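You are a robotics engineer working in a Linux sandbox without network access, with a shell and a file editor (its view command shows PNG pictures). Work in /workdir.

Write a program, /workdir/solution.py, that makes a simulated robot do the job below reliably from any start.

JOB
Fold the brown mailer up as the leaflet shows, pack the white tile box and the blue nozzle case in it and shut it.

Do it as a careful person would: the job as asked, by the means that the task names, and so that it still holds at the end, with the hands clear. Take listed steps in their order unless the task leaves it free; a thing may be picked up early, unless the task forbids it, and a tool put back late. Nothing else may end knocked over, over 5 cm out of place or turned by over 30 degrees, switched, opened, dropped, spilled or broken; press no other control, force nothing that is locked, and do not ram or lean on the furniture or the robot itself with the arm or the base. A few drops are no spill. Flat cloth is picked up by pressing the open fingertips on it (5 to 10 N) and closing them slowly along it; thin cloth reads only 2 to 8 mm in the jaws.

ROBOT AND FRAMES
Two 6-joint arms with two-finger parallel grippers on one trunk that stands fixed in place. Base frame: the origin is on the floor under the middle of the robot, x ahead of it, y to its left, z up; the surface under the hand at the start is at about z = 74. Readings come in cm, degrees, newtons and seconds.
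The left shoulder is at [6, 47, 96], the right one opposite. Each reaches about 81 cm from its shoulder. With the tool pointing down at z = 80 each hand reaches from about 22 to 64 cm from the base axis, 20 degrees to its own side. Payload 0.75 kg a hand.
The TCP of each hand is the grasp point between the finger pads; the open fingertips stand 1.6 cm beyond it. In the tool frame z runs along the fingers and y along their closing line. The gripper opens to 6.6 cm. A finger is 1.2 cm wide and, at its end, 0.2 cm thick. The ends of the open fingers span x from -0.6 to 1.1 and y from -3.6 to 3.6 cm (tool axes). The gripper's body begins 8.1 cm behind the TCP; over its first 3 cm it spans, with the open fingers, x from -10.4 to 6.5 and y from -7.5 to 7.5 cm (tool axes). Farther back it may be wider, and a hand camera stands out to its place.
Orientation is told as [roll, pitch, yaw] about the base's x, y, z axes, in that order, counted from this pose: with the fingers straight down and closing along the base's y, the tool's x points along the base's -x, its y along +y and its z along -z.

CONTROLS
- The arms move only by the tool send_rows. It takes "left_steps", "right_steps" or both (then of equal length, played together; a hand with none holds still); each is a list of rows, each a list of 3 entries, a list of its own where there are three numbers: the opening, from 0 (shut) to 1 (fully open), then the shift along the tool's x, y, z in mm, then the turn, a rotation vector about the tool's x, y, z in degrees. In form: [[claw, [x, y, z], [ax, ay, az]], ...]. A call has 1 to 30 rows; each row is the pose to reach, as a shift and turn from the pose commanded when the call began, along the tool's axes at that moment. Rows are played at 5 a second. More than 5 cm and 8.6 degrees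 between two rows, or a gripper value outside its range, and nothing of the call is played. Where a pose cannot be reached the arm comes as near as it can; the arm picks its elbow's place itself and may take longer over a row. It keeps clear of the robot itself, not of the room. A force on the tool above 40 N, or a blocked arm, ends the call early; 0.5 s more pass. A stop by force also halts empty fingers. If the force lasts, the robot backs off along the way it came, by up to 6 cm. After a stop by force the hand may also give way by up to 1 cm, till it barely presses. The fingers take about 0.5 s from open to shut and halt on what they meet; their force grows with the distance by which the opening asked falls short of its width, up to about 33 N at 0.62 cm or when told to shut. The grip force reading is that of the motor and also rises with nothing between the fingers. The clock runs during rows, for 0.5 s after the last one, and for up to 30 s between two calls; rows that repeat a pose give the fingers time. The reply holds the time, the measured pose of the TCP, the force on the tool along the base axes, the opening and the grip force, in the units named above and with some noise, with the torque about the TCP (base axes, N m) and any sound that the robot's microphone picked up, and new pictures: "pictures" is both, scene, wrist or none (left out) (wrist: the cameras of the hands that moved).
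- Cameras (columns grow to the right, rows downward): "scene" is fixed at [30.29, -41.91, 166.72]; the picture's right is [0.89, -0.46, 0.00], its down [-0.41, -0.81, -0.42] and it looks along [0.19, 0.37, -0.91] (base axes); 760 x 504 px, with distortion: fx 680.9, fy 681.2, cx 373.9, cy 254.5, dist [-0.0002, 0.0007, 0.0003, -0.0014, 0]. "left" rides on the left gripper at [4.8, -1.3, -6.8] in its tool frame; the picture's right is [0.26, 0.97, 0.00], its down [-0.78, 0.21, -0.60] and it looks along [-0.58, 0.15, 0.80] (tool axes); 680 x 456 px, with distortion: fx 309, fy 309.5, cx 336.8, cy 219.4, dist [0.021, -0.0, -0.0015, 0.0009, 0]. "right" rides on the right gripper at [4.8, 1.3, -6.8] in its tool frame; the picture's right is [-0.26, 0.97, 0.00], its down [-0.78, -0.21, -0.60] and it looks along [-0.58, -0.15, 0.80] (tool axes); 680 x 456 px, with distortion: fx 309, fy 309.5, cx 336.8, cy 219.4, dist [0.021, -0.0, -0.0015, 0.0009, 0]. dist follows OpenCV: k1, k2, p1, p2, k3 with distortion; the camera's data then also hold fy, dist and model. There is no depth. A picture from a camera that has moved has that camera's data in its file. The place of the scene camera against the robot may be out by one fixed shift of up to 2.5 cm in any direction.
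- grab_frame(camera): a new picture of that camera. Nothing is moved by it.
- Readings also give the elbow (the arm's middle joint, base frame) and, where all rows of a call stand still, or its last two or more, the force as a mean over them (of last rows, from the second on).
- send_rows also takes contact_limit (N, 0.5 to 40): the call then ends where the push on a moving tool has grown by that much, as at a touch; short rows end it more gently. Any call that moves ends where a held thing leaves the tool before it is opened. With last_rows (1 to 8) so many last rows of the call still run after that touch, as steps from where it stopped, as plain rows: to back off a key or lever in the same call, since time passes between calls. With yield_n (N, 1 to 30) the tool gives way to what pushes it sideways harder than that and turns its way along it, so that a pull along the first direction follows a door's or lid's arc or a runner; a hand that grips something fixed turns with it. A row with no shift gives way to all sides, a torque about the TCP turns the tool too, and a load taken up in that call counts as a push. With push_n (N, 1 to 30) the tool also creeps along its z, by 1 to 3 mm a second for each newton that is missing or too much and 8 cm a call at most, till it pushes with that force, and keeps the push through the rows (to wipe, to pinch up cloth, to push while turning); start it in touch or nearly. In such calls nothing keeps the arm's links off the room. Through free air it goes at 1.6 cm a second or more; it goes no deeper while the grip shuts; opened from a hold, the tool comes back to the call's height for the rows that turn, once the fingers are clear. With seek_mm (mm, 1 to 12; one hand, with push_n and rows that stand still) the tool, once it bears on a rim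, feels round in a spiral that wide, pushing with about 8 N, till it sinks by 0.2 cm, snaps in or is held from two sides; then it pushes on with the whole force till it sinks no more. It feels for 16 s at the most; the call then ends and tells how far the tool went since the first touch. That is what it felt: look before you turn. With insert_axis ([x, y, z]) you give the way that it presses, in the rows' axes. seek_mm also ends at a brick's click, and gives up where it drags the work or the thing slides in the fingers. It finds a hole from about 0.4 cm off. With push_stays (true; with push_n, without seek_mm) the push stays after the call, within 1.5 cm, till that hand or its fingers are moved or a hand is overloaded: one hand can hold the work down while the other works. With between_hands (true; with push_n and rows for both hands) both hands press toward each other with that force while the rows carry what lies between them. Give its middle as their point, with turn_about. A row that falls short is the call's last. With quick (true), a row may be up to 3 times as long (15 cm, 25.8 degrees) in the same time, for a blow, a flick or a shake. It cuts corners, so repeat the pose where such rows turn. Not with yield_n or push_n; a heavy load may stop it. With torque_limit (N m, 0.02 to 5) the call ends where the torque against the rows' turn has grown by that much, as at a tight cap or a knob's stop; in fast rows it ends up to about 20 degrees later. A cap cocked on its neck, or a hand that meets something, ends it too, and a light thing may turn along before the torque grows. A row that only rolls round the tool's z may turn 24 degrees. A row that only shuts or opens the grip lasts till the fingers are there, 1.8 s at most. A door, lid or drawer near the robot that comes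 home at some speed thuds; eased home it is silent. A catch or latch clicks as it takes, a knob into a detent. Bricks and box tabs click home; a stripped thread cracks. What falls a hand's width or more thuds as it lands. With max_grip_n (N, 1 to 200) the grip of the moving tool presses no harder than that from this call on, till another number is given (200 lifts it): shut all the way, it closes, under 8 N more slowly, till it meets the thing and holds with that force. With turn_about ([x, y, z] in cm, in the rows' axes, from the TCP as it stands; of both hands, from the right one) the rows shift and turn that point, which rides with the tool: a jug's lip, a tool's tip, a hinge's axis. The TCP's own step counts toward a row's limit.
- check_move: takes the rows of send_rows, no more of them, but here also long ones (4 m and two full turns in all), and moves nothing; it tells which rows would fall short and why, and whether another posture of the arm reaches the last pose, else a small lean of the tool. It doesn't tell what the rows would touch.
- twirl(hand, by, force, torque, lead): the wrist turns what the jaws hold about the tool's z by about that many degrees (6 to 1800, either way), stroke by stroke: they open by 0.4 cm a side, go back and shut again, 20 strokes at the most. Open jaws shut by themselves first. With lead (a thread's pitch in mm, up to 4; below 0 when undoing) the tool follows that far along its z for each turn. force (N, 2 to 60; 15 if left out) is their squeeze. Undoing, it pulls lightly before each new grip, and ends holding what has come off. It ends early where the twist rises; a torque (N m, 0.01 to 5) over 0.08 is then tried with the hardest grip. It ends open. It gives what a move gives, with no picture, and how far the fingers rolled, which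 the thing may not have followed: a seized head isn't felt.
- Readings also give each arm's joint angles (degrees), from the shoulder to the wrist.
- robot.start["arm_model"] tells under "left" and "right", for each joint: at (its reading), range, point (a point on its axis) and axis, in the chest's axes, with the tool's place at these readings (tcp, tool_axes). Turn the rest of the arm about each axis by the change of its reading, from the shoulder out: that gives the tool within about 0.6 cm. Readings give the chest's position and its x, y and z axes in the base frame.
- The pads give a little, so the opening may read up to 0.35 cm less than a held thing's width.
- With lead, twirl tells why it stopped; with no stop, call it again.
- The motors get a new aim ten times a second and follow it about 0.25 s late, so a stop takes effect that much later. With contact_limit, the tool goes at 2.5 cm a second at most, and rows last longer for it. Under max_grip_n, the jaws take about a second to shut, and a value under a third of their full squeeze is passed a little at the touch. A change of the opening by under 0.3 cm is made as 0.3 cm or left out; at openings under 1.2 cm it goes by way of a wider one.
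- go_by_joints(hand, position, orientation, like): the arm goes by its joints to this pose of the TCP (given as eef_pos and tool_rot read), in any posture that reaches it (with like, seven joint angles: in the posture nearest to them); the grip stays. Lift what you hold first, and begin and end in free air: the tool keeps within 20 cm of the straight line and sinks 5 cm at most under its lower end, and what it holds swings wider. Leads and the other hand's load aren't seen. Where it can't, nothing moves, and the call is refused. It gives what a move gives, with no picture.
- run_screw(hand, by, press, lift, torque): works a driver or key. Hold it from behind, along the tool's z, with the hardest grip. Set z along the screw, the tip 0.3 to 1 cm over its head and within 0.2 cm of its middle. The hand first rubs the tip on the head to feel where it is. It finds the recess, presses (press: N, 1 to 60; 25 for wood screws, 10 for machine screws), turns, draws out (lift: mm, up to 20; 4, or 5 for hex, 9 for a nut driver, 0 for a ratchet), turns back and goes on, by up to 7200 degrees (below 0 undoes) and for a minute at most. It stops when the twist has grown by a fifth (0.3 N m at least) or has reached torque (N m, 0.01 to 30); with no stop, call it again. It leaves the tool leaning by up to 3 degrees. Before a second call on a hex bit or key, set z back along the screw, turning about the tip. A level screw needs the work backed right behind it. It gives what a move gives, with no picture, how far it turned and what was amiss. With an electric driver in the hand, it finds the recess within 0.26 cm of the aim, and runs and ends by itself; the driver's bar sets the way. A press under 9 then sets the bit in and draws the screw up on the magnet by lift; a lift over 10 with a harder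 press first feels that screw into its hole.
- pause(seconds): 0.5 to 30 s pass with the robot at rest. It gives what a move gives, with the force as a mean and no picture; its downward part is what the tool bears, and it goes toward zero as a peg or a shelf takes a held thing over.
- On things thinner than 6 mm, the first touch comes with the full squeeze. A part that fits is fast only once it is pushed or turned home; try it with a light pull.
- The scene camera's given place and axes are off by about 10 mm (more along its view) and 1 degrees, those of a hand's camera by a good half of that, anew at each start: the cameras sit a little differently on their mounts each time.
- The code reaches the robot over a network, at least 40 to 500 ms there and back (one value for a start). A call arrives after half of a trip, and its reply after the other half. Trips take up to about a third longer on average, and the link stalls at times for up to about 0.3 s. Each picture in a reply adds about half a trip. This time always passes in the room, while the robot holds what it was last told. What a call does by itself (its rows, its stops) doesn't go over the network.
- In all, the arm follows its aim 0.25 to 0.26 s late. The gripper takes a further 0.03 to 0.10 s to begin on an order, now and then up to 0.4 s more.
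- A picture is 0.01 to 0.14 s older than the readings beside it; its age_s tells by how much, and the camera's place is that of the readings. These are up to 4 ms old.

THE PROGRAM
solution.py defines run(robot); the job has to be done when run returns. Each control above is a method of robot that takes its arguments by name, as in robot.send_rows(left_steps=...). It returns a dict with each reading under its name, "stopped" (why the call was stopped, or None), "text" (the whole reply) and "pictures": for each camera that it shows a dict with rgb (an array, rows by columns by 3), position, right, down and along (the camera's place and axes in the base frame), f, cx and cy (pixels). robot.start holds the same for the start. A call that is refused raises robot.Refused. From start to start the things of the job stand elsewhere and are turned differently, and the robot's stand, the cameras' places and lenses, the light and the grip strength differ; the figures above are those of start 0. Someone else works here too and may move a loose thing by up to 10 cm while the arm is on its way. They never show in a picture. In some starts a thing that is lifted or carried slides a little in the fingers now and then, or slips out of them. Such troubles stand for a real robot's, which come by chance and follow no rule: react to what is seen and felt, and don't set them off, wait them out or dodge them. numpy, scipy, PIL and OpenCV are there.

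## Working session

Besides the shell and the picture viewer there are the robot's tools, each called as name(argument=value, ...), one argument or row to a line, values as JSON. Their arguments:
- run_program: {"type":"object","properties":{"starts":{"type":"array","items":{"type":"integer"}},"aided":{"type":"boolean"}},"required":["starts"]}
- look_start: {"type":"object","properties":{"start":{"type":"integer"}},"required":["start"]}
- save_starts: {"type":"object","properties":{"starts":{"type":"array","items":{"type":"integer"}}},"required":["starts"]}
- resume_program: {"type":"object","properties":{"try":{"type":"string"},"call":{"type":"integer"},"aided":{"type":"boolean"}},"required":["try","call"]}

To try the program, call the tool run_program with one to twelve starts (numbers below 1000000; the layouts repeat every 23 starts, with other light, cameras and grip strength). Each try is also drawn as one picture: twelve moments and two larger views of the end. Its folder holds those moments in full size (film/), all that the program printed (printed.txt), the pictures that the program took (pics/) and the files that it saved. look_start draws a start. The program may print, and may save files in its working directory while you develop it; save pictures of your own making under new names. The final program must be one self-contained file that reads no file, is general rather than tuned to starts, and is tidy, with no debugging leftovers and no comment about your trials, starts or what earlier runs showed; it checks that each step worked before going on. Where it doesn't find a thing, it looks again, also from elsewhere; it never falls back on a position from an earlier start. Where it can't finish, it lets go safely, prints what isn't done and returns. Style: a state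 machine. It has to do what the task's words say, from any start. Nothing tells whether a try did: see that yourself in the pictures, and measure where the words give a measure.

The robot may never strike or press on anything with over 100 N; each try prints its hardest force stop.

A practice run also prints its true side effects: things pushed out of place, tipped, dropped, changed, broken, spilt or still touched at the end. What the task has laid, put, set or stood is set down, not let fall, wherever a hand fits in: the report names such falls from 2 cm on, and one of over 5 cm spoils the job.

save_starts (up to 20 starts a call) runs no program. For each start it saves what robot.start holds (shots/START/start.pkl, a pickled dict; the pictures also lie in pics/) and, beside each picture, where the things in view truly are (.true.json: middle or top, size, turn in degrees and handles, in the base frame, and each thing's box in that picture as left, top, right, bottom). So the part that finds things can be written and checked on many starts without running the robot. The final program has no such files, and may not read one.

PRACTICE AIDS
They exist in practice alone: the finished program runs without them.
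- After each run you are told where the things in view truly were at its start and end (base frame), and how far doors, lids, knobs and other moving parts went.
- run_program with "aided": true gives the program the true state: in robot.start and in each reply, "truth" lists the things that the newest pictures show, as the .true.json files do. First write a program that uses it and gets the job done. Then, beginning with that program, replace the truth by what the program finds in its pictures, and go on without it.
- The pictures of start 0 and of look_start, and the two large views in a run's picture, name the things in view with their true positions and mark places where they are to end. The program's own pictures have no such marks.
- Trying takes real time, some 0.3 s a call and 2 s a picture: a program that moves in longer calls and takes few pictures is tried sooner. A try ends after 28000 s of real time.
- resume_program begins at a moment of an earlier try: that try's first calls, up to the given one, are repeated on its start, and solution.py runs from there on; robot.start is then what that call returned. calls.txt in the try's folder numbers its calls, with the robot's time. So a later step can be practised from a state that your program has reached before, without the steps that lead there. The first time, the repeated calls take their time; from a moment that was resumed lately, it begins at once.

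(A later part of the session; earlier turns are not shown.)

```bash
cd /workdir && sed -n 257,345p runs/070_start113/out.txt | cut -c1-230
```

```text
 #268 410s raise_back:371 |l[ 6.7 13.4 10.1] d[ 0.1  0.  -0.1] F[ 10  -4 -10] w2.6 |err[0.  0.3] 1 F=70 lBE=-34 rBE=-33 B=78 lW=15 L=-48 rW=9?
 #269 412s raise_back:372 |r[-2.7  1.6  8.1] d[ 0.   0.1 -0.2] F[ 1  4 -6] w0.0 |err[0.1 0.2] 1 F=70 lBE=-34 rBE=-33 B=77 lW=15 L=-48 rW=9?
 #270 417s inspect:135<raise_back:377 |l[ 3.  14.2 19. ] d[ 0.1  0.1 -0. ] F[ 3 -1 -6] w6.6 |r[  3.2 -13.9  19.4] d[0.3 0.1 0.2] F[ 8  6 -3] w6.6 |err[0.1 0.2] 1 F=70? lBE=-34 rBE=-33 B=77? lW=15 L=-48
LOOK #273 p76 inspect:136<raise_back:377 lr err[0.6 0.1] 0 mis[0, 0, 1] F=70 B=77 L=-47/-48 lBE=-35/-34 lW=17/15 rBE=-33/-33 (1.4s)
== RIGHT_EARS #273 417s 02:32 F=70? lBE=-34 rBE=-33 B=77? lW=15 L=-48
 #274 423s take_wall:178<fold_ears:401 |l[-7.8  4.9  9. ] d[ 0.   0.1 -0. ] F[  9 -10  -5] w3.28 |err[0.6 0.1] 0 F=70 lBE=-34 rBE=-33 B=77 lW=15 L=-48
LOOK #275 p79 take_wall:179<fold_ears:401  err[0.6 0.1] 0 mis[0] F=69/70 B=77/77 L=-45/-48 lBE=-35/-34 lW=16/15 rBE=-34/-33 (0.2s)
 #276 425s take_wall:182<fold_ears:401 |l[-5.8  4.9  3.7] d[0.1 0.1 0. ] F[-7  7  4] w1.28 |err[-0.3  0.2] 2 F=71 lBE=-32 rBE=-32 B=77 lW=15 L=-48
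 #277 427s pinch:146<pinch_wall:167 |l[-5.4  4.7  3.8] d[ 0.5 -0.1  0.2] F[-4  4  4] w0.16 |err[-0.3  0.2] 2 F=80 lBE=-32 rBE=-32 B=77 lW=15 L=-48
 #278 428s pinch_wall:168<take_wall:183 |l[-5.   4.6  3.9] d[-0.3 -0.2  0. ] F[-6  2 15] w0.16 |err[-0.3  0.2] 2 F=87 lBE=-32 rBE=-32 B=77 lW=15 L=-48
 #279 429s take_wall:187<fold_ears:401 |l[-4.8  4.6  4. ] d[-0.2 -0.2  0.1] F[-9  7  6] w0.16 |err[-0.4  0.2] 2 F=88 lBE=-30 rBE=-32 B=77 lW=15 L=-48
 #280 431s take_wall:189<fold_ears:401 |l[-5.7  5.8  3.9] d[0.1 0.2 0.1] F[ 8 -9  6] w0.16 |err[-0.3 -1.3] -3 F=87 lBE=-30 rBE=-32? B=76 lW=15 L=-48
LOOK #281 p80 take_wall:192<fold_ears:401  err[0.5 0.1] -0 mis[0] F=90/87 B=76/76 L=-44/-48 lBE=-33/-30 lW=14/15 rBE=-32 (0.1s)
 #282 433s fold_back_ear:424<fold_ears:404 |r[ 10.  -12.5   3.3] d[-0.  -0.2 -0.5] F[ 1 -1  3] w0.0 |err[0.5 0. ] -0 tilt1 F=87 lBE=-30 rBE=-31 B=73 lW=15? L=-48?
 #283 434s fold_back_ear:425<fold_ears:404 |r[10.  -9.1  1.1] d[-0.   0.  -0.2] F[-7 -3  6] w0.0 |err[0.5 0. ] -0 tilt1 F=87 lBE=-30 rBE=-31 B=73 lW=15? L=-50
 #284 439s fold_back_ear:427<fold_ears:404 |r[ 3.2 -6.4  3.4] d[ 0.   0.1 -0. ] F[-7 -6  5] w0.0 |err[ 0.4 -0.2] -1 F=87 lBE=-30? rBE=124 B=76 lW=15? L=-50
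 #285 440s fold_back_ear:431<fold_ears:404 |r[  3.6 -13.5   4.6] d[-0. -0. -0.] F[ 7  5 -9] w0.0 |err[ 0.4 -0.2] -1 F=87 lBE=-30 rBE=62 B=76 lW=15? L=-50?
 #286 442s flatten_ear:444<fold_ears:406 |r[ -6.1 -10.8   8.5] d[-0.1  0.1  0.2] F[ 1  1 -6] w0.0 |err[ 0.4 -0.2] -1 F=87 lBE=-30 rBE=62 B=76 lW=15? L=-50?
 #287 444s flatten_ear:445<fold_ears:406 |r[ -6.1 -11.    3.6] d[-0.  -0.1 -0.3] F[1 0 4] w0.0 |err[ 0.4 -0.2] -1 F=87 lBE=-30 rBE=62 B=76 lW=15? L=-50?
 #288 448s flatten_ear:448<fold_ears:406 |l[-6.2  4.8  3.9] d[0.1 0.5 0. ] F[-2 -2  9] w0.2 |r[-3.7 -4.7  3.9] d[-0.8  0.5  0. ] F[5 1 1] w0.0 |err[ 0.7 -0.1] 2 rFE=172 F=87 lBE=-28 rBE=62 B=75 lW=15? L=-50?
 #289 450s flatten_ear:449<fold_ears:406 |l[-6.3  4.8  3.9] d[0.  0.5 0. ] F[ 2 -2  5] w0.2 |r[-1.3 -6.8  8.3] d[ 0.1 -0.1 -0.1] F[ 0  1 -8] w0.0 |err[ 0.6 -0.2] 1 rFE=91 F=86 lBE=-28 rBE=62 B=75 lW=15? L=-50?
 #290 452s inspect:135<fold_ears:407 |r[  3.  -14.1  19.1] d[ 0.1 -0.1 -0.1] F[ 2  2 -6] w6.6 |err[ 0.6 -0.2] 1 rFE=91 F=86 lBE=-28 rBE=62 B=75 lW=15 L=-50
LOOK #292 p81 inspect:136<fold_ears:407 r err[0.6 0. ] 0 mis[0, 0] F=86/86 B=75/75 L=-50/-50 lBE=-31/-28 lW=16/15 rFE=83/91! rBE=63/62 (0.9s)
== LEFT_EARS #292 452s 02:33 rFE=91 F=86 lBE=-28 rBE=62 B=75 lW=15 L=-50
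 #293 458s take_wall:178<fold_ears:401 |r[-5.4 -4.8  9.6] d[-0.1 -0.  -0. ] F[ 7 11 -4] w3.36 |err[0.6 0. ] 0 rFE=91 F=86 lBE=-28 rBE=62 B=75 lW=15 L=-50?
LOOK #294 p83 take_wall:179<fold_ears:401  err[0.6 0.1] 0 mis[0] F=86/86 B=76/75 L=-48 lBE=-31/-28 lW=15/15 rFE=83/91! rBE=63/62 (0.1s)
 #295 461s take_wall:182<fold_ears:401 |r[-5.1 -4.8  3.5] d[-0.2 -0.  -0.3] F[-1 -2  2] w1.36 |err[0.6 0.1] 0 rFE=91 F=86 lBE=-28 rBE=62 B=75 lW=15? L=-50?
 #296 462s pinch:146<pinch_wall:167 |r[-5.  -4.9  3.5] d[-0.2 -0.1 -0.3] F[-1 -1  4] w0.16 |err[0.7 0.1] 0 rFE=91 F=86 lBE=-28 rBE=62 B=75 lW=15? L=-50?
 #297 463s pinch_wall:168<take_wall:183 |r[-5.  -4.9  3.5] d[-0.3 -0.1 -0.3] F[-5 -4 14] w0.2 |err[ 0.7 -0. ] 0 rFE=91 F=88 lBE=-29 rBE=62 B=75 lW=15? L=-50?
 #298 465s leave_wall:197<pinch_wall:170 |l[-6.4  4.3  3.9] d[-0.1  0.3  0.1] F[ 3 -2 -3] w2.68 |err[ 0.8 -0. ] -1 rFE=91 F=89 lBE=-30 rBE=62 B=75 lW=15? L=-50?
 #299 467s leave_wall:198<pinch_wall:170 |l[-6.5  9.4 10.2] d[0.1 0.2 0.1] F[ 8 -8 -4] w2.68 |err[ 0.8 -0. ] -1 rFE=91 F=89 lBE=-30 rBE=62 B=75 lW=15? L=-50?
 #300 468s take_wall:187<fold_ears:401 |r[-4.7 -4.9  3.6] d[-0.1 -0.1 -0.3] F[-4 -5  2] w0.16 |err[ 0.6 -0. ] 0 tilt1 rFE=91 F=90 lBE=-30 rBE=62 B=75 lW=15? L=-50?
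 #301 469s take_wall:189<fold_ears:401 |r[-5.7 -6.2  3.5] d[-0.1 -0.6 -0.3] F[2 5 2] w0.16 |err[2.1 0.9] -4 rFE=91 F=90 lBE=-30 rBE=62 B=75 lW=15 L=-50?
LOOK #302 p84 take_wall:192<fold_ears:401  err[0.7 0.1] 0 mis[0] F=90/90 B=75/75 L=-46 lBE=-31/-30 lW=14/15 rFE=83/91! rBE=63/62 (0.2s)
 #303 473s fold_back_ear:424<fold_ears:404 |l[10.1 12.6  3.7] d[ 0.1  0.2 -0. ] F[-9  4  5] w0.0 |err[0.7 0.2] 0 rFE=91 F=90 lBE=-30 rBE=62 B=75 lW=15 L=-50?
 #304 474s fold_back_ear:425<fold_ears:404 |l[10.1  9.1  1.3] d[ 0.1 -0.1  0. ] F[-8  5  6] w0.0 |err[0.7 0.2] 0 rFE=91 F=90 lBE=-30 rBE=62 B=75 lW=15 L=-50
 #305 479s fold_back_ear:427<fold_ears:404 |l[3.4 6.3 3.6] d[ 0.2 -0.2  0.2] F[-6  6  5] w0.0 |err[0.7 0.2] 0 rFE=91 F=90 lBE=-30 rBE=62 B=75 lW=15 L=-50?
 #306 480s fold_back_ear:431<fold_ears:404 |l[ 3.6 13.6  4.5] d[-0.1  0.1 -0.2] F[  7  -5 -10] w0.0 |err[0.7 0.2] 0 rFE=91 F=90 lBE=-30 rBE=62 B=75 lW=15 L=-50?
 #307 482s flatten_ear:444<fold_ears:406 |l[-6.1 10.8  8.5] d[-0.  -0.   0.1] F[ 0 -1 -9] w0.0 |err[0.7 0.2] -1 rFE=91 F=90 lBE=-30 rBE=62 B=75 lW=15? L=-50?
 #308 484s flatten_ear:445<fold_ears:406 |l[-6.1 11.1  3.9] d[-0.1  0.2  0.1] F[ 1 -1  5] w0.0 |err[0.7 0.2] -1 rFE=91 F=90 lBE=-30 rBE=62 B=75 lW=15? L=-50?
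 #309 488s flatten_ear:448<fold_ears:406 |l[-4.7  4.2  3.9] d[-1.8 -1.   0.1] F[ 1 -1  0] w0.0 |r[-4.2 -5.3  3.5] d[ 0.4 -1.  -0.3] F[-1  0  6] w0.16 |err[0.2 0.5] -1 rFE=91 F=90 lBE=-27 rBE=62 B=75 lW=15 L=-50?
 #310 490s flatten_ear:449<fold_ears:406 |l[-1.4  6.9  8.2] d[ 0.   0.2 -0.1] F[ 1 -1 -8] w0.0 |r[-4.3 -5.4  3.5] d[ 0.3 -1.  -0.3] F[3 2 3] w0.16 |err[0.2 0.5] -1 rFE=91 F=89 lBE=-27 rBE=62 B=75 lW=15 L=-50?
 #311 492s inspect:135<fold_ears:407 |l[ 2.9 14.3 19. ] d[ 0.1  0.1 -0.1] F[ 2 -1 -5] w6.56 |err[0.2 0.5] -1 rFE=91 F=89 lBE=-27? rBE=62 B=75 lW=15 L=-50
LOOK #313 p85 inspect:136<fold_ears:407 l err[0.6 0.1] -0 mis[0, 0] F=90/89 B=75/75 L=-45/-50 lFE=82/-1! lBE=-28 lW=12/15 rFE=83/91! rBE=63/62 (1.0s)
 #314 495s fold_back_ear:424<fold_ears:404 |l[ 9.7 12.8  3.5] d[-0.2  0.1 -0.2] F[0 1 4] w0.0 |err[0.7 0.1] -0 rFE=91 F=89 lBE=-27 rBE=62 B=75 lW=15 L=-50?
 #315 497s fold_back_ear:425<fold_ears:404 |l[9.8 9.4 1.3] d[-0.1 -0.1  0. ] F[-8  5  6] w0.0 |err[0.7 0.1] -0 rFE=91 F=89 lBE=-27 rBE=62 B=75 lW=15 L=-50
 #316 501s fold_back_ear:427<fold_ears:404 |l[3.4 6.4 3.6] d[ 0.2 -0.   0.2] F[-7  5  4] w0.0 |err[0.7 0.1] -0 rFE=91 F=89 lBE=-27 rBE=62 B=75 lW=15 L=-50?
 #317 503s fold_back_ear:431<fold_ears:404 |l[ 3.6 13.5  4.8] d[-0.1  0.1  0.1] F[ 8 -4 -9] w0.0 |err[0.7 0.1] -0 rFE=91 F=89 lBE=-27 rBE=62 B=75 lW=15 L=-50?
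 #318 505s inspect:135<fold_ears:407 |l[ 2.7 14.2 19.1] d[-0.1  0.   0. ] F[ 2 -1 -6] w6.6 |err[0.7 0.1] -0 rFE=91 F=89 lBE=-27? rBE=62 B=75 lW=15 L=-50
LOOK #320 p87 inspect:136<fold_ears:407 l err[0.6 0. ] -0 mis[0, 0] F=90/89 B=75/75 L=-45/-50 lFE=82/-1! lBE=-29 lW=11/15 rFE=83/91! rBE=63/62 (0.8s)
 #321 508s fold_back_ear:424<fold_ears:404 |l[ 9.8 12.7  3.7] d[-0.1  0.1 -0.1] F[ 3 -1  4] w0.0 |err[0.6 0. ] -0 rFE=91 F=89 lBE=-27 rBE=62 B=75 lW=15 L=-50?
 #322 509s fold_back_ear:425<fold_ears:404 |l[9.9 9.2 1.5] d[-0.1 -0.1  0.2] F[-8  5  6] w0.0 |err[0.6 0. ] -0 rFE=91 F=89 lBE=-27 rBE=62 B=75 lW=15 L=-50
 #323 514s fold_back_ear:427<fold_ears:404 |l[3.4 6.4 3.6] d[ 0.2 -0.1  0.2] F[-7  5  4] w0.0 |err[0.6 0. ] -0 rFE=91 F=89 lBE=-27 rBE=62 B=75 lW=15 L=-50?
 #324 515s fold_back_ear:431<fold_ears:404 |l[ 3.7 13.5  4.9] d[0.  0.1 0.1] F[  8  -4 -10] w0.0 |err[0.6 0.1] -0 rFE=91 F=89 lBE=-27 rBE=62 B=75 lW=15 L=-50?
 #325 517s inspect:135<fold_ears:407 |l[ 2.8 14.2 19. ] d[-0. -0. -0.] F[ 3  0 -7] w6.56 |err[0.6 0.1] -0 rFE=91 F=89 lBE=-27? rBE=62 B=75 lW=15 L=-50
LOOK #327 p89 inspect:136<fold_ears:407 l err[0.6 0.1] -0 mis[0, 0] F=90/89 B=75/75 L=-45/-50 lFE=82/-1! lBE=-28 lW=10/15 rFE=83/91! rBE=63/62 (0.6s)
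TROUBLE an ear still stands out at ['<lambda>:59', 'fold_ears:410']
Could not fold the left ears in: an ear still stands out.
 #328 519s withdraw:210<let_go:94 |l[ 2.9 14.2 19.1] d[0.  0.  0.1] F[ 8 -5 -4] w6.56 |err[0.6 0.1] -0 rFE=91 F=89 lBE=-27? rBE=62 B=75 lW=15 L=-50
 #329 520s withdraw:211<let_go:94 |l[ 3.3 14.8 19.8] d[ 0.1  0.2 -0. ] F[ 2 -2 -7] w6.56 |err[0.6 0.1] -0 rFE=91 F=89 lBE=-27? rBE=62 B=75 lW=15 L=-50
 #330 522s withdraw:210<let_go:94 |r[-5.  -5.1  3.3] d[-0.2 -0.2 -0.2] F[ 3  5 -6] w1.2 |err[0.5 0.1] -0 rFE=91 F=80 lBE=-27? rBE=62 B=75 lW=15 L=-50
 #331 524s withdraw:211<let_go:94 |r[-4.7 -6.8 12.2] d[0.1 0.  0.2] F[ 2  1 -8] w1.2 |err[0.5 0.2] -1 rFE=91 F=76 lBE=-27 rBE=62 B=75 lW=15 L=-50
 #332 528s inspect:135<let_go:100 |l[ 2.8 14.4 19.1] d[-0.1  0.2  0. ] F[2 0 3] w6.56 |r[  3.  -14.   19.1] d[ 0.1  0.  -0.1] F[-11  -5  -1] w6.56 |err[0.5 0.2] -1 rFE=91 F=76? lBE=-27 rBE=62 B=75? lW=15 L=-50
LOOK #335 p91 inspect:136<let_go:100 lr err[0.6 0.1] -0 mis[0, 0, 1] F=76 B=75 L=-49/-50 lFE=82/-1! lBE=-27/-27 lW=16/15 rFE=83/91! rBE=64/62 (2.5s)
== LEFT_EARS #335 528s 02:37 rFE=91 F=76? lBE=-27 rBE=62 B=75? lW=15 L=-50
 #336 535s take_wall:178<fold_ears:401 |r[-7.  -4.8  9.4] d[-0.2 -0.   0. ] F[ 7 10 -4] w3.28 |err[0.6 0.1] -0 rFE=91 F=76 lBE=-27 rBE=62 B=75 lW=15 L=-50
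LOOK #337 p94 take_wall:179<fold_ears:401  err[0.6 0.1] -0 mis[0] F=76/76 B=75/75 L=-47/-50 lFE=82/-1! lBE=-28/-27 lW=14/15 rFE=83/91! rBE=64/62 (0.1s)
 #338 538s take_wall:182<fold_ears:401 |r[-5.2 -4.8  3.8] d[0.3 0.  0. ] F[-3 -5  3] w1.28 |err[0.6 0.1] -0 rFE=91 F=76 lBE=-27? rBE=62 B=75 lW=15 L=-50
 #339 539s pinch:146<pinch_wall:167 |r[-5.1 -4.7  3.9] d[0.5 0.1 0.1] F[ 0 -1  3] w0.16 |err[0.4 0.1] 1 rFE=91 F=82 lBE=-27? rBE=62 B=74 lW=15 L=-50
 #340 540s pinch_wall:168<take_wall:183 |r[-4.6 -4.8  3.9] d[0. 0. 0.] F[-5 -2 15] w0.16 |err[0.5 0.1] 1 rFE=91 F=89 lBE=-27? rBE=62 B=74 lW=15 L=-50
 #341 543s fold_back_ear:424<fold_ears:404 |l[ 9.8 12.8  3.4] d[-0.1  0.1 -0.4] F[3 0 3] w0.0 |err[0.5 0.1] 1 rFE=91 F=89 lBE=-27 rBE=62 B=74 lW=15 L=-50?
 #342 544s fold_back_ear:425<fold_ears:404 |l[9.8 9.3 1.3] d[-0.1 -0.2  0. ] F[-7  6  6] w0.0 |err[0.5 0.1] 1 rFE=91 F=89 lBE=-27 rBE=62 B=74 lW=15 L=-50
 #343 548s fold_back_ear:427<fold_ears:404 |l[3.5 6.3 3.7] d[ 0.3 -0.2  0.3] F[-7  6  5] w0.0 |err[0.5 0.1] 1 rFE=91 F=90 lBE=-27 rBE=62 B=74 lW=15 L=-50
 #344 550s fold_back_ear:431<fold_ears:404 |l[ 3.6 13.4  4.9] d[-0.1 -0.   0.1] F[ 8 -5 -9] w0.0 |err[0.5 0.1] 1 rFE=91 F=90 lBE=-27 rBE=62 B=74 lW=15 L=-50?
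 #345 552s inspect:135<fold_ears:407 |l[ 3.  14.2 19.1] d[0.1 0.1 0. ] F[ 1  0 -7] w6.6 |err[0.5 0.1] 1 rFE=91 F=90 lBE=-27? rBE=62 B=74 lW=15 L=-50
LOOK #347 p95 inspect:136<fold_ears:407 l err[0.7 0.1] 0 mis[0, 0] F=90/90 B=74/74 L=-46/-50 lFE=82/-1! lBE=-28 lW=13/15 rFE=83/91! rBE=64/62 (0.8s)
 #348 555s fold_back_ear:424<fold_ears:404 |l[ 9.8 12.5  3.8] d[-0.1 -0.1  0.1] F[ 3 -2  4] w0.44 |err[0.6 0.1] 0 rFE=91 F=90 lBE=-27 rBE=62 B=74 lW=15 L=-50?
 #349 556s fold_back_ear:425<fold_ears:404 |l[10.   9.3  1.5] d[ 0.1 -0.2  0.2] F[-7  6  6] w0.0 |err[0.6 0.1] 0 rFE=91 F=90 lBE=-27 rBE=62 B=74 lW=15 L=-50
 #350 560s fold_back_ear:427<fold_ears:404 |l[3.5 6.4 3.8] d[ 0.3 -0.1  0.4] F[-7  5  5] w0.0 |err[0.6 0.1] -1 rFE=91 F=90 lBE=-27 rBE=62 B=74 lW=15 L=-50
 #351 562s fold_back_ear:431<fold_ears:404 |l[ 3.8 13.4  4.8] d[ 0.1 -0.   0. ] F[ 8 -5 -9] w0.0 |err[0.6 0.1] -1 rFE=91 F=90 lBE=-27 rBE=62 B=74 lW=15 L=-50?
 #352 564s inspect:135<fold_ears:407 |l[ 3.1 14.1 19.1] d[ 0.2 -0.1  0.1] F[ 2 -2 -7] w6.6 |err[0.6 0.1] -1 rFE=91 F=90 lBE=-27? rBE=62 B=74 lW=15 L=-50
LOOK #354 p97 inspect:136<fold_ears:407 l err[0.6 0.1] -0 mis[0, 0] F=90/90 B=74/74 L=-45/-50 lFE=82/-1! lBE=-29 lW=12/15 rFE=83/91! rBE=64/62 (0.8s)
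 #355 567s fold_back_ear:424<fold_ears:404 |l[10.  12.6  3.8] d[0.  0.1 0. ] F[ 3 -1  3] w0.24 |err[0.6 0.1] -0 rFE=91 F=90 lBE=-27 rBE=62 B=74 lW=15 L=-50?
 #356 568s fold_back_ear:425<fold_ears:404 |l[10.   9.3  1.4] d[ 0.1 -0.1  0.1] F[-8  5  6] w0.0 |err[0.6 0.1] -0 rFE=91 F=90 lBE=-27 rBE=62 B=74 lW=15 L=-50
 #357 573s fold_back_ear:427<fold_ears:404 |l[3.5 6.3 3.6] d[ 0.3 -0.2  0.2] F[-7  5  5] w0.0 |err[0.6 0.1] -0 rFE=91 F=90 lBE=-27 rBE=62 B=74 lW=15 L=-50
 #358 574s fold_back_ear:431<fold_ears:404 |l[ 3.8 13.5  5. ] d[0.1 0.1 0.2] F[ 7 -5 -9] w0.0 |err[0.6 0.1] -0 rFE=91 F=90 lBE=-27 rBE=62 B=74 lW=15 L=-50?
 #359 576s inspect:135<fold_ears:407 |l[ 2.9 13.9 19. ] d[ 0.  -0.3 -0. ] F[ 2 -1 -8] w6.6 |err[0.6 0.1] -0 rFE=91 F=90 lBE=-27? rBE=62 B=74 lW=15 L=-50
LOOK #361 p99 inspect:136<fold_ears:407 l err[0.6 0.1] -0 mis[0, 0] F=90/90 B=74/74 L=-45/-50 lFE=82/-1! lBE=-28 lW=10/15 rFE=83/91! rBE=64/62 (0.8s)
TROUBLE an ear still stands out at ['<lambda>:59', 'fold_ears:410']
```

```bash
cd /workdir && cat dev/geo.py | head -80; cat dev/ed.py; cat dev/dry.py
```

```text
import numpy as np, cv2, pickle
from kin import *
np.set_printoptions(precision=2,suppress=True,linewidth=170)
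def cs(a): return np.cos(np.radians(a)),np.sin(np.radians(a))
def arc(cx,cy,r,a0,a1,n): return [(cx+r*np.cos(a),cy+r*np.sin(a)) for a in np.radians(np.linspace(a0,a1,n))]
def rect(x0,x1,y0,y1): return [(x0,y0),(x1,y0),(x1,y1),(x0,y1)]
def sym(h): return h+[(x,-y) for x,y in h[::-1]]
PAN={'base':(None,None,None,rect(-4.64,4.64,-8.33,8.33)),
 'F':('base',(-4.64,0),(-1,0),sym(arc(-10.7,0,1.1,15,90,4)+[(-10.7,8),(-4.64,8)])),
 'B':('base',(4.64,0),(1,0),rect(4.64,10.75,-8,8)),
 'L':('B',(10.75,0),(1,0),rect(10.75,19.7,-7.2,7.2)),
 'T':('L',(19.7,0),(1,0),sym([(19.7,6.7)]+arc(22.9,4.4,2.3,90,0,5)))}
for n,s in(('l',1),('r',-1)):
    m=lambda P,sx=1:[(sx*x,s*y) for x,y in P]
    ear=[(4.95,8),(10.55,8),(10.45,9.7),(8.9,12.2),(5.3,12.2),(4.95,11.9)]
    PAN[n+'FE']=('F',(0,8*s),(0,s),m(ear,-1)); PAN[n+'BE']=('B',(0,8*s),(0,s),m(ear))
    PAN[n+'W']=('L',(0,7.2*s),(0,s),m([(10.95,7.2),(11.6,9.2),(13,11),(14.9,12.3),(17.2,12.3),(19.1,7.2)]))
    PAN[n+'O']=('base',(0,8.33*s),(0,s),m(rect(-4.78,4.78,8.33,14.43)))
    PAN[n+'P']=(n+'O',(0,14.43*s),(0,s),m(rect(-4.38,4.38,14.43,15.1)))
    PAN[n+'I']=(n+'P',(0,15.1*s),(0,s),m([(-4.35,15.1),(4.35,15.1),(4.05,21.05),(-4.05,21.05)]))
def frames(A):
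    T={}
    for n,(par,pt,d,_) in PAN.items():
        if par is None: T[n]=(np.eye(3),np.zeros(3)); continue
        R,t=T[par]; Q=rod(np.array([d[1],-d[0],0.]),np.radians(A.get(n,0))); p=np.array([*pt,.14]); T[n]=(R@Q,t+R@(p-Q@p))
    return T
def on(A,n,x,y,z=.14): R,t=frames(A)[n]; return R@[x,y,z]+t
DT={}
for n,v in PAN.items():
    im=np.full((700,700),255,np.uint8); cv2.fillPoly(im,[np.round((np.array(v[3])+35)*10).astype(np.int32)],0); DT[n]=cv2.distanceTransform(im,cv2.DIST_L2,5)/10
def blk(x0,x1,y0,y1,b0,b1,d=.6):
    g=[np.linspace(a,b,max(2,int(abs(b-a)/d)+1)) for a,b in((x0,x1),(y0,y1),(-b0,-b1))]; P=np.stack(np.meshgrid(*g,indexing='ij'),-1)
    k=np.ones(P.shape[:3],bool); k[1:-1,1:-1,1:-1]=0; return P[k]
def fing():
    o=[]
    for b in np.arange(0,9.7,.35):
        u=min(b/7,1); o.append(blk(-.1-2.7*u,1+1.3*u,0,.25+2.45*u,b,b+.01,.4))
    return np.vstack(o)
FG=fing()
def parts(g,hand):
    w=3.3*g; cy=-1.3 if hand=='left' else 1.3; f=FG+[0,w,0]; near=FG[:,2]>-1.3
    P={'tip+':f[near],'tip-':f[near]*[1,-1,1],'f+':f[~near],'f-':f[~near]*[1,-1,1],'rail':blk(-3.3,3.3,-7.6,7.6,9.7,12.3),'cam':blk(3.5,6.3,cy-1.4,cy+1.4,7.8,10.5),
       'mount':blk(-10.6,-4,-2.2,2.2,11,15.5),'body':blk(-3.3,3.3,-3.5,3.5,12.3,24,1.)}
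    return P
def cloud(p,R,g,hand): return {k:v@R.T+p for k,v in parts(g,hand).items()}
def clear(p,R,g,hand,A,lim=1.0):
    T=frames(A); out={}
    for k,P in cloud(p,R,g,hand).items():
        if P[:,2].min()<lim and k[:3]!='tip': out[k+'/table']=round(P[:,2].min(),1)
        for n,(Q,t) in T.items():
            if n=='base' or (abs(Q[2,2]-1)<1e-6 and abs(t[2])<1e-6): continue
            U=(P-t)@Q; ij=np.clip(np.round((U[:,:2]+35)*10).astype(int),0,699); d=DT[n][ij[:,1],ij[:,0]]; dz=U[:,2]-.14
            D=np.hypot(d,np.maximum(np.abs(dz)-.14,0)); m=D.min()
            if m<lim:
                z=dz[d==0]
                if len(z) and z.min()<.14 and z.max()>-.14: m=-min(z.max()+.14,.14-z.min())
                out[k+'/'+n]=round(m,1)
    return out
def apart(a,b):
    from scipy.spatial import cKDTree
    P=np.vstack(list(cloud(*a,'left').values())); Q=np.vstack(list(cloud(*b,'right').values())); return round(cKDTree(P).query(Q)[0].min(),1)
def tool(z,x):
    z=unit(z); x=np.array(x,float); x=unit(x-z*(x@z)); return np.stack([x,np.cross(z,x),z],1)
_s=pickle.load(open('/workdir/shots/11/start.pkl','rb')); CH={h:Chain(_s['arm_model'][h]) for h in('left','right')}
def joints(h,p,R,q0=None,c=(32,0,74)):
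    P=np.array(c)+p-1.6*R[:,2]
    if q0 is not None: return CH[h].ik(P,R,q0)
    best=None
    for j4 in(0,70,-70):
        for j7 in(0,110,-110):
            r=CH[h].ik(P,R,[45,30,100,j4,50,j7]); k=r[1]+r[2]+(r[0][4]<0)*.5
            if best is None or k<best[0]-1e-2: best=(k,r)
    return best[1]
def aim(az,el,roll,sy):
    """az: 0 = straight from own side, + = from the lid's side; roll 0 = camera below; + turns the camera toward +X"""
    ca,sa=cs(az); ce,se=cs(el); b=np.array([sa*ce,sy*ca*ce,se]); x0=np.array([sa*se,sy*ca*se,-ce]); t=np.array([ca,-sy*sa,0]); c,s=cs(roll)
    return tool(-b,c*x0+s*t)
def fmt(d): return ' '.join(f'{k}={v}' for k,v in d.items())
def fingerpose(p,R,g,side):
    y=R[:,1]*np.sign(R[:,1]@side); return np.array(p,float)-y*3.3*g-R[:,0]*.45
def sub(f,a,b,n=1):
    s=open(f).read(); assert s.count(a)>=1,(f,a); assert n!=1 or s.count(a)==1,(f,a,s.count(a)); open(f,'w').write(s.replace(a,b))
def between(f,a,b,new):
    s=open(f).read(); i=s.index(a); j=s.index(b,i+1); open(f,'w').write(s[:i]+new+s[j:])
A,B,C,D,E,F=('/workdir/src/'+x for x in('a_motion.py','b_mailer.py','c_vision.py','d_cameras.py','e_bench.py','f_job.py'))
import sys; sys.path.insert(0,'/workdir/dev')
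import lab; lab.DRY=True
from lab import *
import geo,json
def truths(i):
    T={}
    for c in('left','right','scene'):
        d=json.load(open(f'/workdir/shots/{i}/pics/000_{c}.true.json')); T.update({t['name']:t for t in d['things']})
    return T
class Fake:
    class Refused(Exception): pass
    def __init__(s,start): s.start=start
class DryCameras(Cameras):
    def view(s,camera):
        g=s.rig; g.t+=.5; g.pictures+=1
        if camera!='scene': return None
        if not hasattr(s,'sv'):
            s.sv=View(g.robot.start['pictures']['scene'],*s.scene,vec(1,1,1.5,1,1,1)); ch,_=g.real.adjust([s.sv],np.full(6,1e-3)); s.sv=s.sv.moved(ch[-6:])
        return s.sv
    def sight(s,v): return True
    def calibrate(s): return s.rig.mailer or s.rig.real
class DryJob(Job):
    def __init__(s,i,verbose=False):
        s.T=truths(i); m=s.T['brown mailer']; s.real=Mailer(vec(*m['centre'][:2],74),wrap(m['yaw']+90)); s.t=0; s.pictures=0; s.verbose=verbose
        s.things={t:Place(vec(*s.T[n]['centre'][:2],74),s.T[n]['yaw']) for t,n in NAMES.items() if n in s.T}; s.low=[]; s.carried=None; s.calls=0; s.said=set()
        super().__init__(Fake(pickle.load(open(f'/workdir/shots/{i}/start.pkl','rb')))); s.cameras.__class__=DryCameras
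    def call(s,control,**k):
        for a in s.arms.values(): a.measured=a.goal.copy(); a.width=max(a.grip*6.6,.3)
        s.calls+=1; s.t+=.8+.2*len(k.get('left_steps') or k.get('right_steps') or []); return {'stopped':None,'text':''}
    def look(s,*hands,**k):
        s.mailer.angles={k:np.float64(v) for k,v in s.mailer.angles.items()}; s.t+=1.5*(1+len(hands)); s.pictures+=1+len(hands); return 0
    def make_room(s):
        if os.environ.get('WP'):
            x,y,a=map(float,os.environ['WP'].split(',')); s.workplace=Mailer(vec(x,y,74),a); s.things={TILES:Place(vec(40,42,74),0),NOZZLES:Place(vec(40,-42,74),0)}; s.places=dict(s.things); return
        return super().make_room()
    def spot_thing(s,thing,*a): s.t+=.5; s.pictures+=1; return s.things.get(thing) if sys._getframe(1).f_code.co_name!='set_down' or len(a[0])==2 else None
    def find(s,*things):
        s.stand_back(*LOOKOUTS[0]); s.places.update({t:s.things[t] for t in things})
    def check_grip(s,*a): pass
    def pick(s,thing):
        s.carried=thing; return super().pick(thing)
    def pull_nearer(s,hand,thing):
        super().pull_nearer(hand,thing); p=s.origin+s.axes@s.at(hand); p[2]=74; print('   pulled',thing.name,s.things[thing].p,'->',p); s.things[thing]=s.things[thing]._replace(p=p)
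    def set_down(s,hand,thing,key):
        p=s.origin+s.axes@(key.p+.45*key.R[:,0]); p[2]=74; new=Place(p,heading(s.axes@key.R[:,0])); 
        if s.state is State.CLEAR: print('   park',thing.name,s.things[thing].p[:2],'->',p[:2],hand)
        s.things[thing]=new; super().set_down(hand,thing,key); s.carried=None
    def latch(s,hand): super().latch(hand); return True
    def play(s,plan,**k):
        travel=sys._getframe(1).f_code.co_name=='travel'; a={SHORT[c]:v for c,v in s.mailer.angles.items()} if s.mailer else {}; worst={}; ap=99
        def bad(n,v): worst[n]=min(round(v,1),worst.get(n,99))
        n=len(next(iter(plan.values())))
        for i in range(n-1,-1,-1 if travel else -3):
            K={h:(*s.local(*s.arms[h].tip(plan[h][i][0])),plan[h][i][1]) if h in plan else s.key(h)[:3] for h in SIDE}
            if norm(K['left'][0]-K['right'][0])<35: ap=min(ap,geo.apart(K['left'],K['right']))
            for h in plan:
                if K[h][0][2]>22: continue
                if travel and a:
                    for m,v in geo.clear(*K[h],h,a,1.0).items(): bad(h[0]+':'+m,v)
                P=np.vstack(list(geo.cloud(*K[h],h).values())); W=P@s.axes.T+s.origin
                if W[:,0].min()<17.6: bad(h[0]+':trunk',W[:,0].min())
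                if s.state.name not in('SURVEY','CLEAR','CENTRE') and not s.carried: s.low.append(P[P[:,2]<3.3][::5])
                for t,pl in s.things.items():
                    if t is s.carried: continue
                    U=(W-pl.p)@rot(pl.yaw*EZ); d=np.linalg.norm(np.maximum(np.abs(U-t.height/2*EZ)-vec(*t[1:])/2,0),axis=1).min()
                    if d<1.2: bad(h[0]+':'+t.name,d)
                for nm,t in s.T.items():
                    if 'leaflet' in nm and 'size' in t and len(t['size'])==3:
                        U=(W-t['centre'])@rot(t['yaw']*EZ); d=np.maximum(np.linalg.norm(np.maximum(np.abs(U)-vec(*t['size'])/2,0),axis=1),U@unit(vec(0,-26.5,19.3))).min()
                        if d<5: bad(h[0]+':leaflet',d)
        if worst or ap<2.5:
            line=('   PATH ' if travel else '   go ')+where()+f' apart {ap} '+geo.fmt(worst)
            if line not in s.said: print(line); s.said.add(line)
        return super().play(plan,**k)
    def steps(s):
        def wrapped(state,f):
            def g():
                if s.stop_at==state.name: raise Stop()
                if s.verbose: print(f"== {state.name} {s.t:.0f}s calls {s.calls} pics {s.pictures}")
                try: return f()
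                except Trouble as e:
                    print('TROUBLE',e,'at',[f'{x.name}:{x.lineno}' for x in traceback.extract_tb(e.__traceback__) if '/src' in x.filename][-5:]); raise Stop()
            return g
        return {k:wrapped(k,f) for k,f in super().steps().items()}
if __name__=='__main__':
    stop=sys.argv[1]
    for i in map(int,sys.argv[2:]):
        g=DryJob(i,len(sys.argv)==3); g.stop_at=stop; print(f'--- layout {i} blank {g.real.origin[:2]} {g.real.yaw:.0f}',[p.p[:2] for p in g.things.values()])
        try: g.run()
        except Stop: pass
        if g.workplace: print(f'   end {g.state.name} t={g.t:.0f} workplace {g.workplace.origin[:2]} {g.workplace.yaw:.0f}')
        if g.low: pickle.dump(np.vstack(g.low),open('/tmp/low.pkl','wb'))
```

```bash
cd /workdir && sed -n 56,170p src/d_cameras.py; grep -A3 'calibrated' runs/070_start113/out.txt; grep -A3 'calibrated' runs/070_start119/out.txt; grep REJ runs/070_*/out.txt
```

```text
class Cameras:
    """Takes views, and calibrates cameras and arms against the flat blank."""

    def __init__(self, rig):
        pictures = rig.robot.start["pictures"]
        self.rig = rig
        self.scene, self.scene_errors = camera_pose(pictures["scene"]), np.zeros(6)
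        self.mounts = {}
        for hand, arm in rig.arms.items():
            (p, R), (position, axes) = arm.chain(arm.measured)[:2], camera_pose(pictures[hand])
            self.mounts[hand] = R.T @ (position - p), R.T @ axes
        self.sightings, self.blanks = [], []

    def pose(self, camera, joints, errors=None):
        if camera == "scene":
            e = self.scene_errors if errors is None else errors
            return self.scene[0] + e[:3], rot(e[3:]) @ self.scene[1]
        arm, (shift, turn) = self.rig.arms[camera], self.mounts[camera]
        e = arm.errors if errors is None else errors
        p, R = arm.true_tcp(joints, e)
        return p + R @ (shift + e[6:9]), R @ rot(e[9:12]) @ turn

    def view(self, camera):
        picture = self.rig.call("grab_frame", camera=camera)["pictures"][camera]
        joints, play = None, vec(.02, .02, .02, .02, .02, .02)
        if camera != "scene":
            arm, (shift, turn), (position, axes) = self.rig.arms[camera], self.mounts[camera], camera_pose(picture)
            joints = arm.invert(position - axes @ turn.T @ shift, axes @ turn.T, arm.measured)[0]
            play = vec(.1, .1, .1, .3, .3, .3) * (1 + norm(arm.force) / 4)
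        view = View(picture, *self.pose(camera, joints), play)
        view.camera, view.joints = camera, joints
        return view

    def key(self, hand, R, target, distance):
        """The key from which a hand's camera sees a point just beyond the fingers."""
        shift, turn = self.mounts[hand]
        return Key(target - distance * R @ turn @ vec(0, -sin(10), cos(10)) + R @ (TIP * EZ - shift), R, 1)

    def start_series(self, mailer):
        """The sightings that follow are of the blank lying still about here."""
        self.blanks.append(vec(*mailer.origin[:2], mailer.yaw))

    def sight(self, view):
        """Note how a view shows the flat blank. Tells whether it does so well."""
        x, y, yaw = self.blanks[-1]
        blank = Mailer(vec(x, y, TABLE), yaw)
        share = blank.search(view, 7, 6)
        view.play = vec(3, 3, 3, 5, 5, 5)
        change, information = blank.adjust([view], np.full(6, 1e-3))
        view = view.moved(change[-6:])
        if share < .15 or blank.misfit(view) > 5:
            return False
        floor = vec(.05, .05, .05, .15, .15, .15) * (.1 if view.camera == "scene" else 1)
        spread = np.linalg.inv(information)[-6:, -6:] + np.diag(floor ** 2)
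        weight = np.linalg.cholesky(np.linalg.inv(spread)).T @ np.kron(np.eye(2), blank.axes)
        self.sightings.append(Sighting(view.camera, view.joints, len(self.blanks) - 1,
                                       blank.axes.T @ (view.position - blank.origin), blank.axes.T @ view.axes, weight))
        return True

    def calibrate(self):
        """Fit the errors of arms and cameras and the blank's poses to all sightings. Gives the blank as it lies."""
        parts = {"left": slice(0, 18), "right": slice(18, 36), "scene": slice(36, 42)}
        doubt = np.r_[ARM_DOUBT, ARM_DOUBT, SCENE_DOUBT]

        def misses(x):
            rows = []
            for s in self.sightings:
                (p, R), blank = self.pose(s.camera, s.joints, x[parts[s.camera]]), x[42:].reshape(-1, 3)[s.blank]
                back, origin = rot(-blank[2] * EZ), vec(*blank[:2], TABLE)
                rows.append(s.weight @ np.r_[back @ (p - origin) - s.position, rotvec(back @ R @ s.axes.T)])
            return np.array(rows)

        x = np.r_[self.rig.arms["left"].errors, self.rig.arms["right"].errors, self.scene_errors, np.ravel(self.blanks)]
        trust = np.ones((len(self.sightings), 1))
        for _ in range(3):
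            x = least_squares(lambda x: np.r_[np.ravel(misses(x) * trust), x[:42] / doubt], x, max_nfev=3).x
            trust = (1 + np.mean(misses(x) ** 2, 1, keepdims=True) / 3) ** -.5
        for hand, arm in self.rig.arms.items():
            arm.errors = x[parts[hand]]
        self.scene_errors, self.blanks = x[parts["scene"]], list(x[42:].reshape(-1, 3))
        return Mailer(vec(*self.blanks[-1][:2], TABLE), self.blanks[-1][2])


class TableMap:
    """How far points lie from the table's edge and from anything that stands on it, the job's things aside."""

    MIDDLE, REACH, STEP = vec(45, 0), 70, .5

    def __init__(self, scenes, blank, places):
        ground = grid(self.MIDDLE, self.REACH, self.STEP, TABLE)
        bare = scenes[0].at(cv2.dilate(scenes[0].silhouette(blank.polygons()), disc(4)), ground) > .5
        for view in scenes:
            even = cv2.morphologyEx(cv2.GaussianBlur(view.light, (0, 0), .7), cv2.MORPH_GRADIENT, disc(1)) < .05
            bare |= view.at(view.table & even, ground) > .7
        for place in places:
            bare |= np.linalg.norm(ground - place.p, axis=2) < 6
        bare = cv2.medianBlur(bare.astype(np.uint8), 3)
        pieces = cv2.connectedComponents(cv2.morphologyEx(bare, cv2.MORPH_OPEN, disc(2.5 / self.STEP)))[1]
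        table = (pieces == pieces[self.cells(blank.origin)]).astype(np.uint8)
        inside, outside = (cv2.distanceTransform(mask, cv2.DIST_L2, 3) for mask in (table, 1 - table))
        self.distance = self.STEP * (inside - outside)

    def cells(self, points):
        index = np.round((points[..., :2] - self.MIDDLE + self.REACH) / self.STEP).astype(int)
        return tuple(np.clip(index, 0, round(2 * self.REACH / self.STEP)).T)

    def __call__(self, points):
        return self.distance[self.cells(points)]
   calibrated 11 err[ 0.7 -0.5] -0
     left [ 0.42  0.17 -0.52  0.31 -0.21  0.51  0.2  -0.55  0.28  0.02  0.08  0.01  0.07 -0.2  -0.    0.04  0.01 -0.09]
     right [ 1.    0.48 -0.37 -4.56 -1.13  0.83  0.32 -0.44  0.06  0.51 -0.63  0.12  0.01  0.12  0.04 -0.07 -0.18  0.22]
     scene [-0.52  0.5  -0.44 -0.01 -0.41 -0.  ]
--
   calibrated 28 err[0.6 0. ] 0
     left [ 1.59  0.43 -0.77  0.63 -0.18  0.04  0.76 -0.97  0.44 -0.05  0.04  0.08  0.09 -0.45 -0.01  0.06  0.07 -0.35]
     right [ 1.28  0.67 -0.53 -4.59 -1.07  0.91  0.34 -0.44  0.06  0.47 -0.64  0.13  0.06  0.35  0.03 -0.06 -0.3   0.28]
     scene [-0.99  0.61 -0.71  0.03 -0.59  0.28]
   calibrated 11 err[-0.2 -0.1] -0
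     left [-0.94 -0.04 -0.45  3.45  1.58 -1.85 -0.44  0.36  0.36 -0.22  0.07  0.12  0.04  0.08 -0.24 -0.41  0.2   0.2 ]
     right [ 0.26  0.32 -0.08 -1.1   0.09  0.69 -0.02 -0.15 -0.12 -0.19 -0.6   0.07 -0.24  0.01  0.08  0.02 -0.13  0.06]
     scene [ 1.35 -0.57  0.22  0.54 -0.42  0.14]
--
   calibrated 28 err[-0.3 -0. ] 0
     left [-0.97 -0.21 -0.35  3.46  1.55 -1.93 -0.45  0.36  0.45 -0.3   0.09  0.12  0.03  0.17 -0.19 -0.34  0.27  0.21]
     right [ 0.34  0.43 -0.18 -1.11  0.11  0.81 -0.02 -0.15 -0.1  -0.23 -0.6   0.08 -0.25  0.01  0.07  0.04 -0.21  0.07]
     scene [ 1.47 -1.21  0.17  0.95 -0.37  0.18]
```

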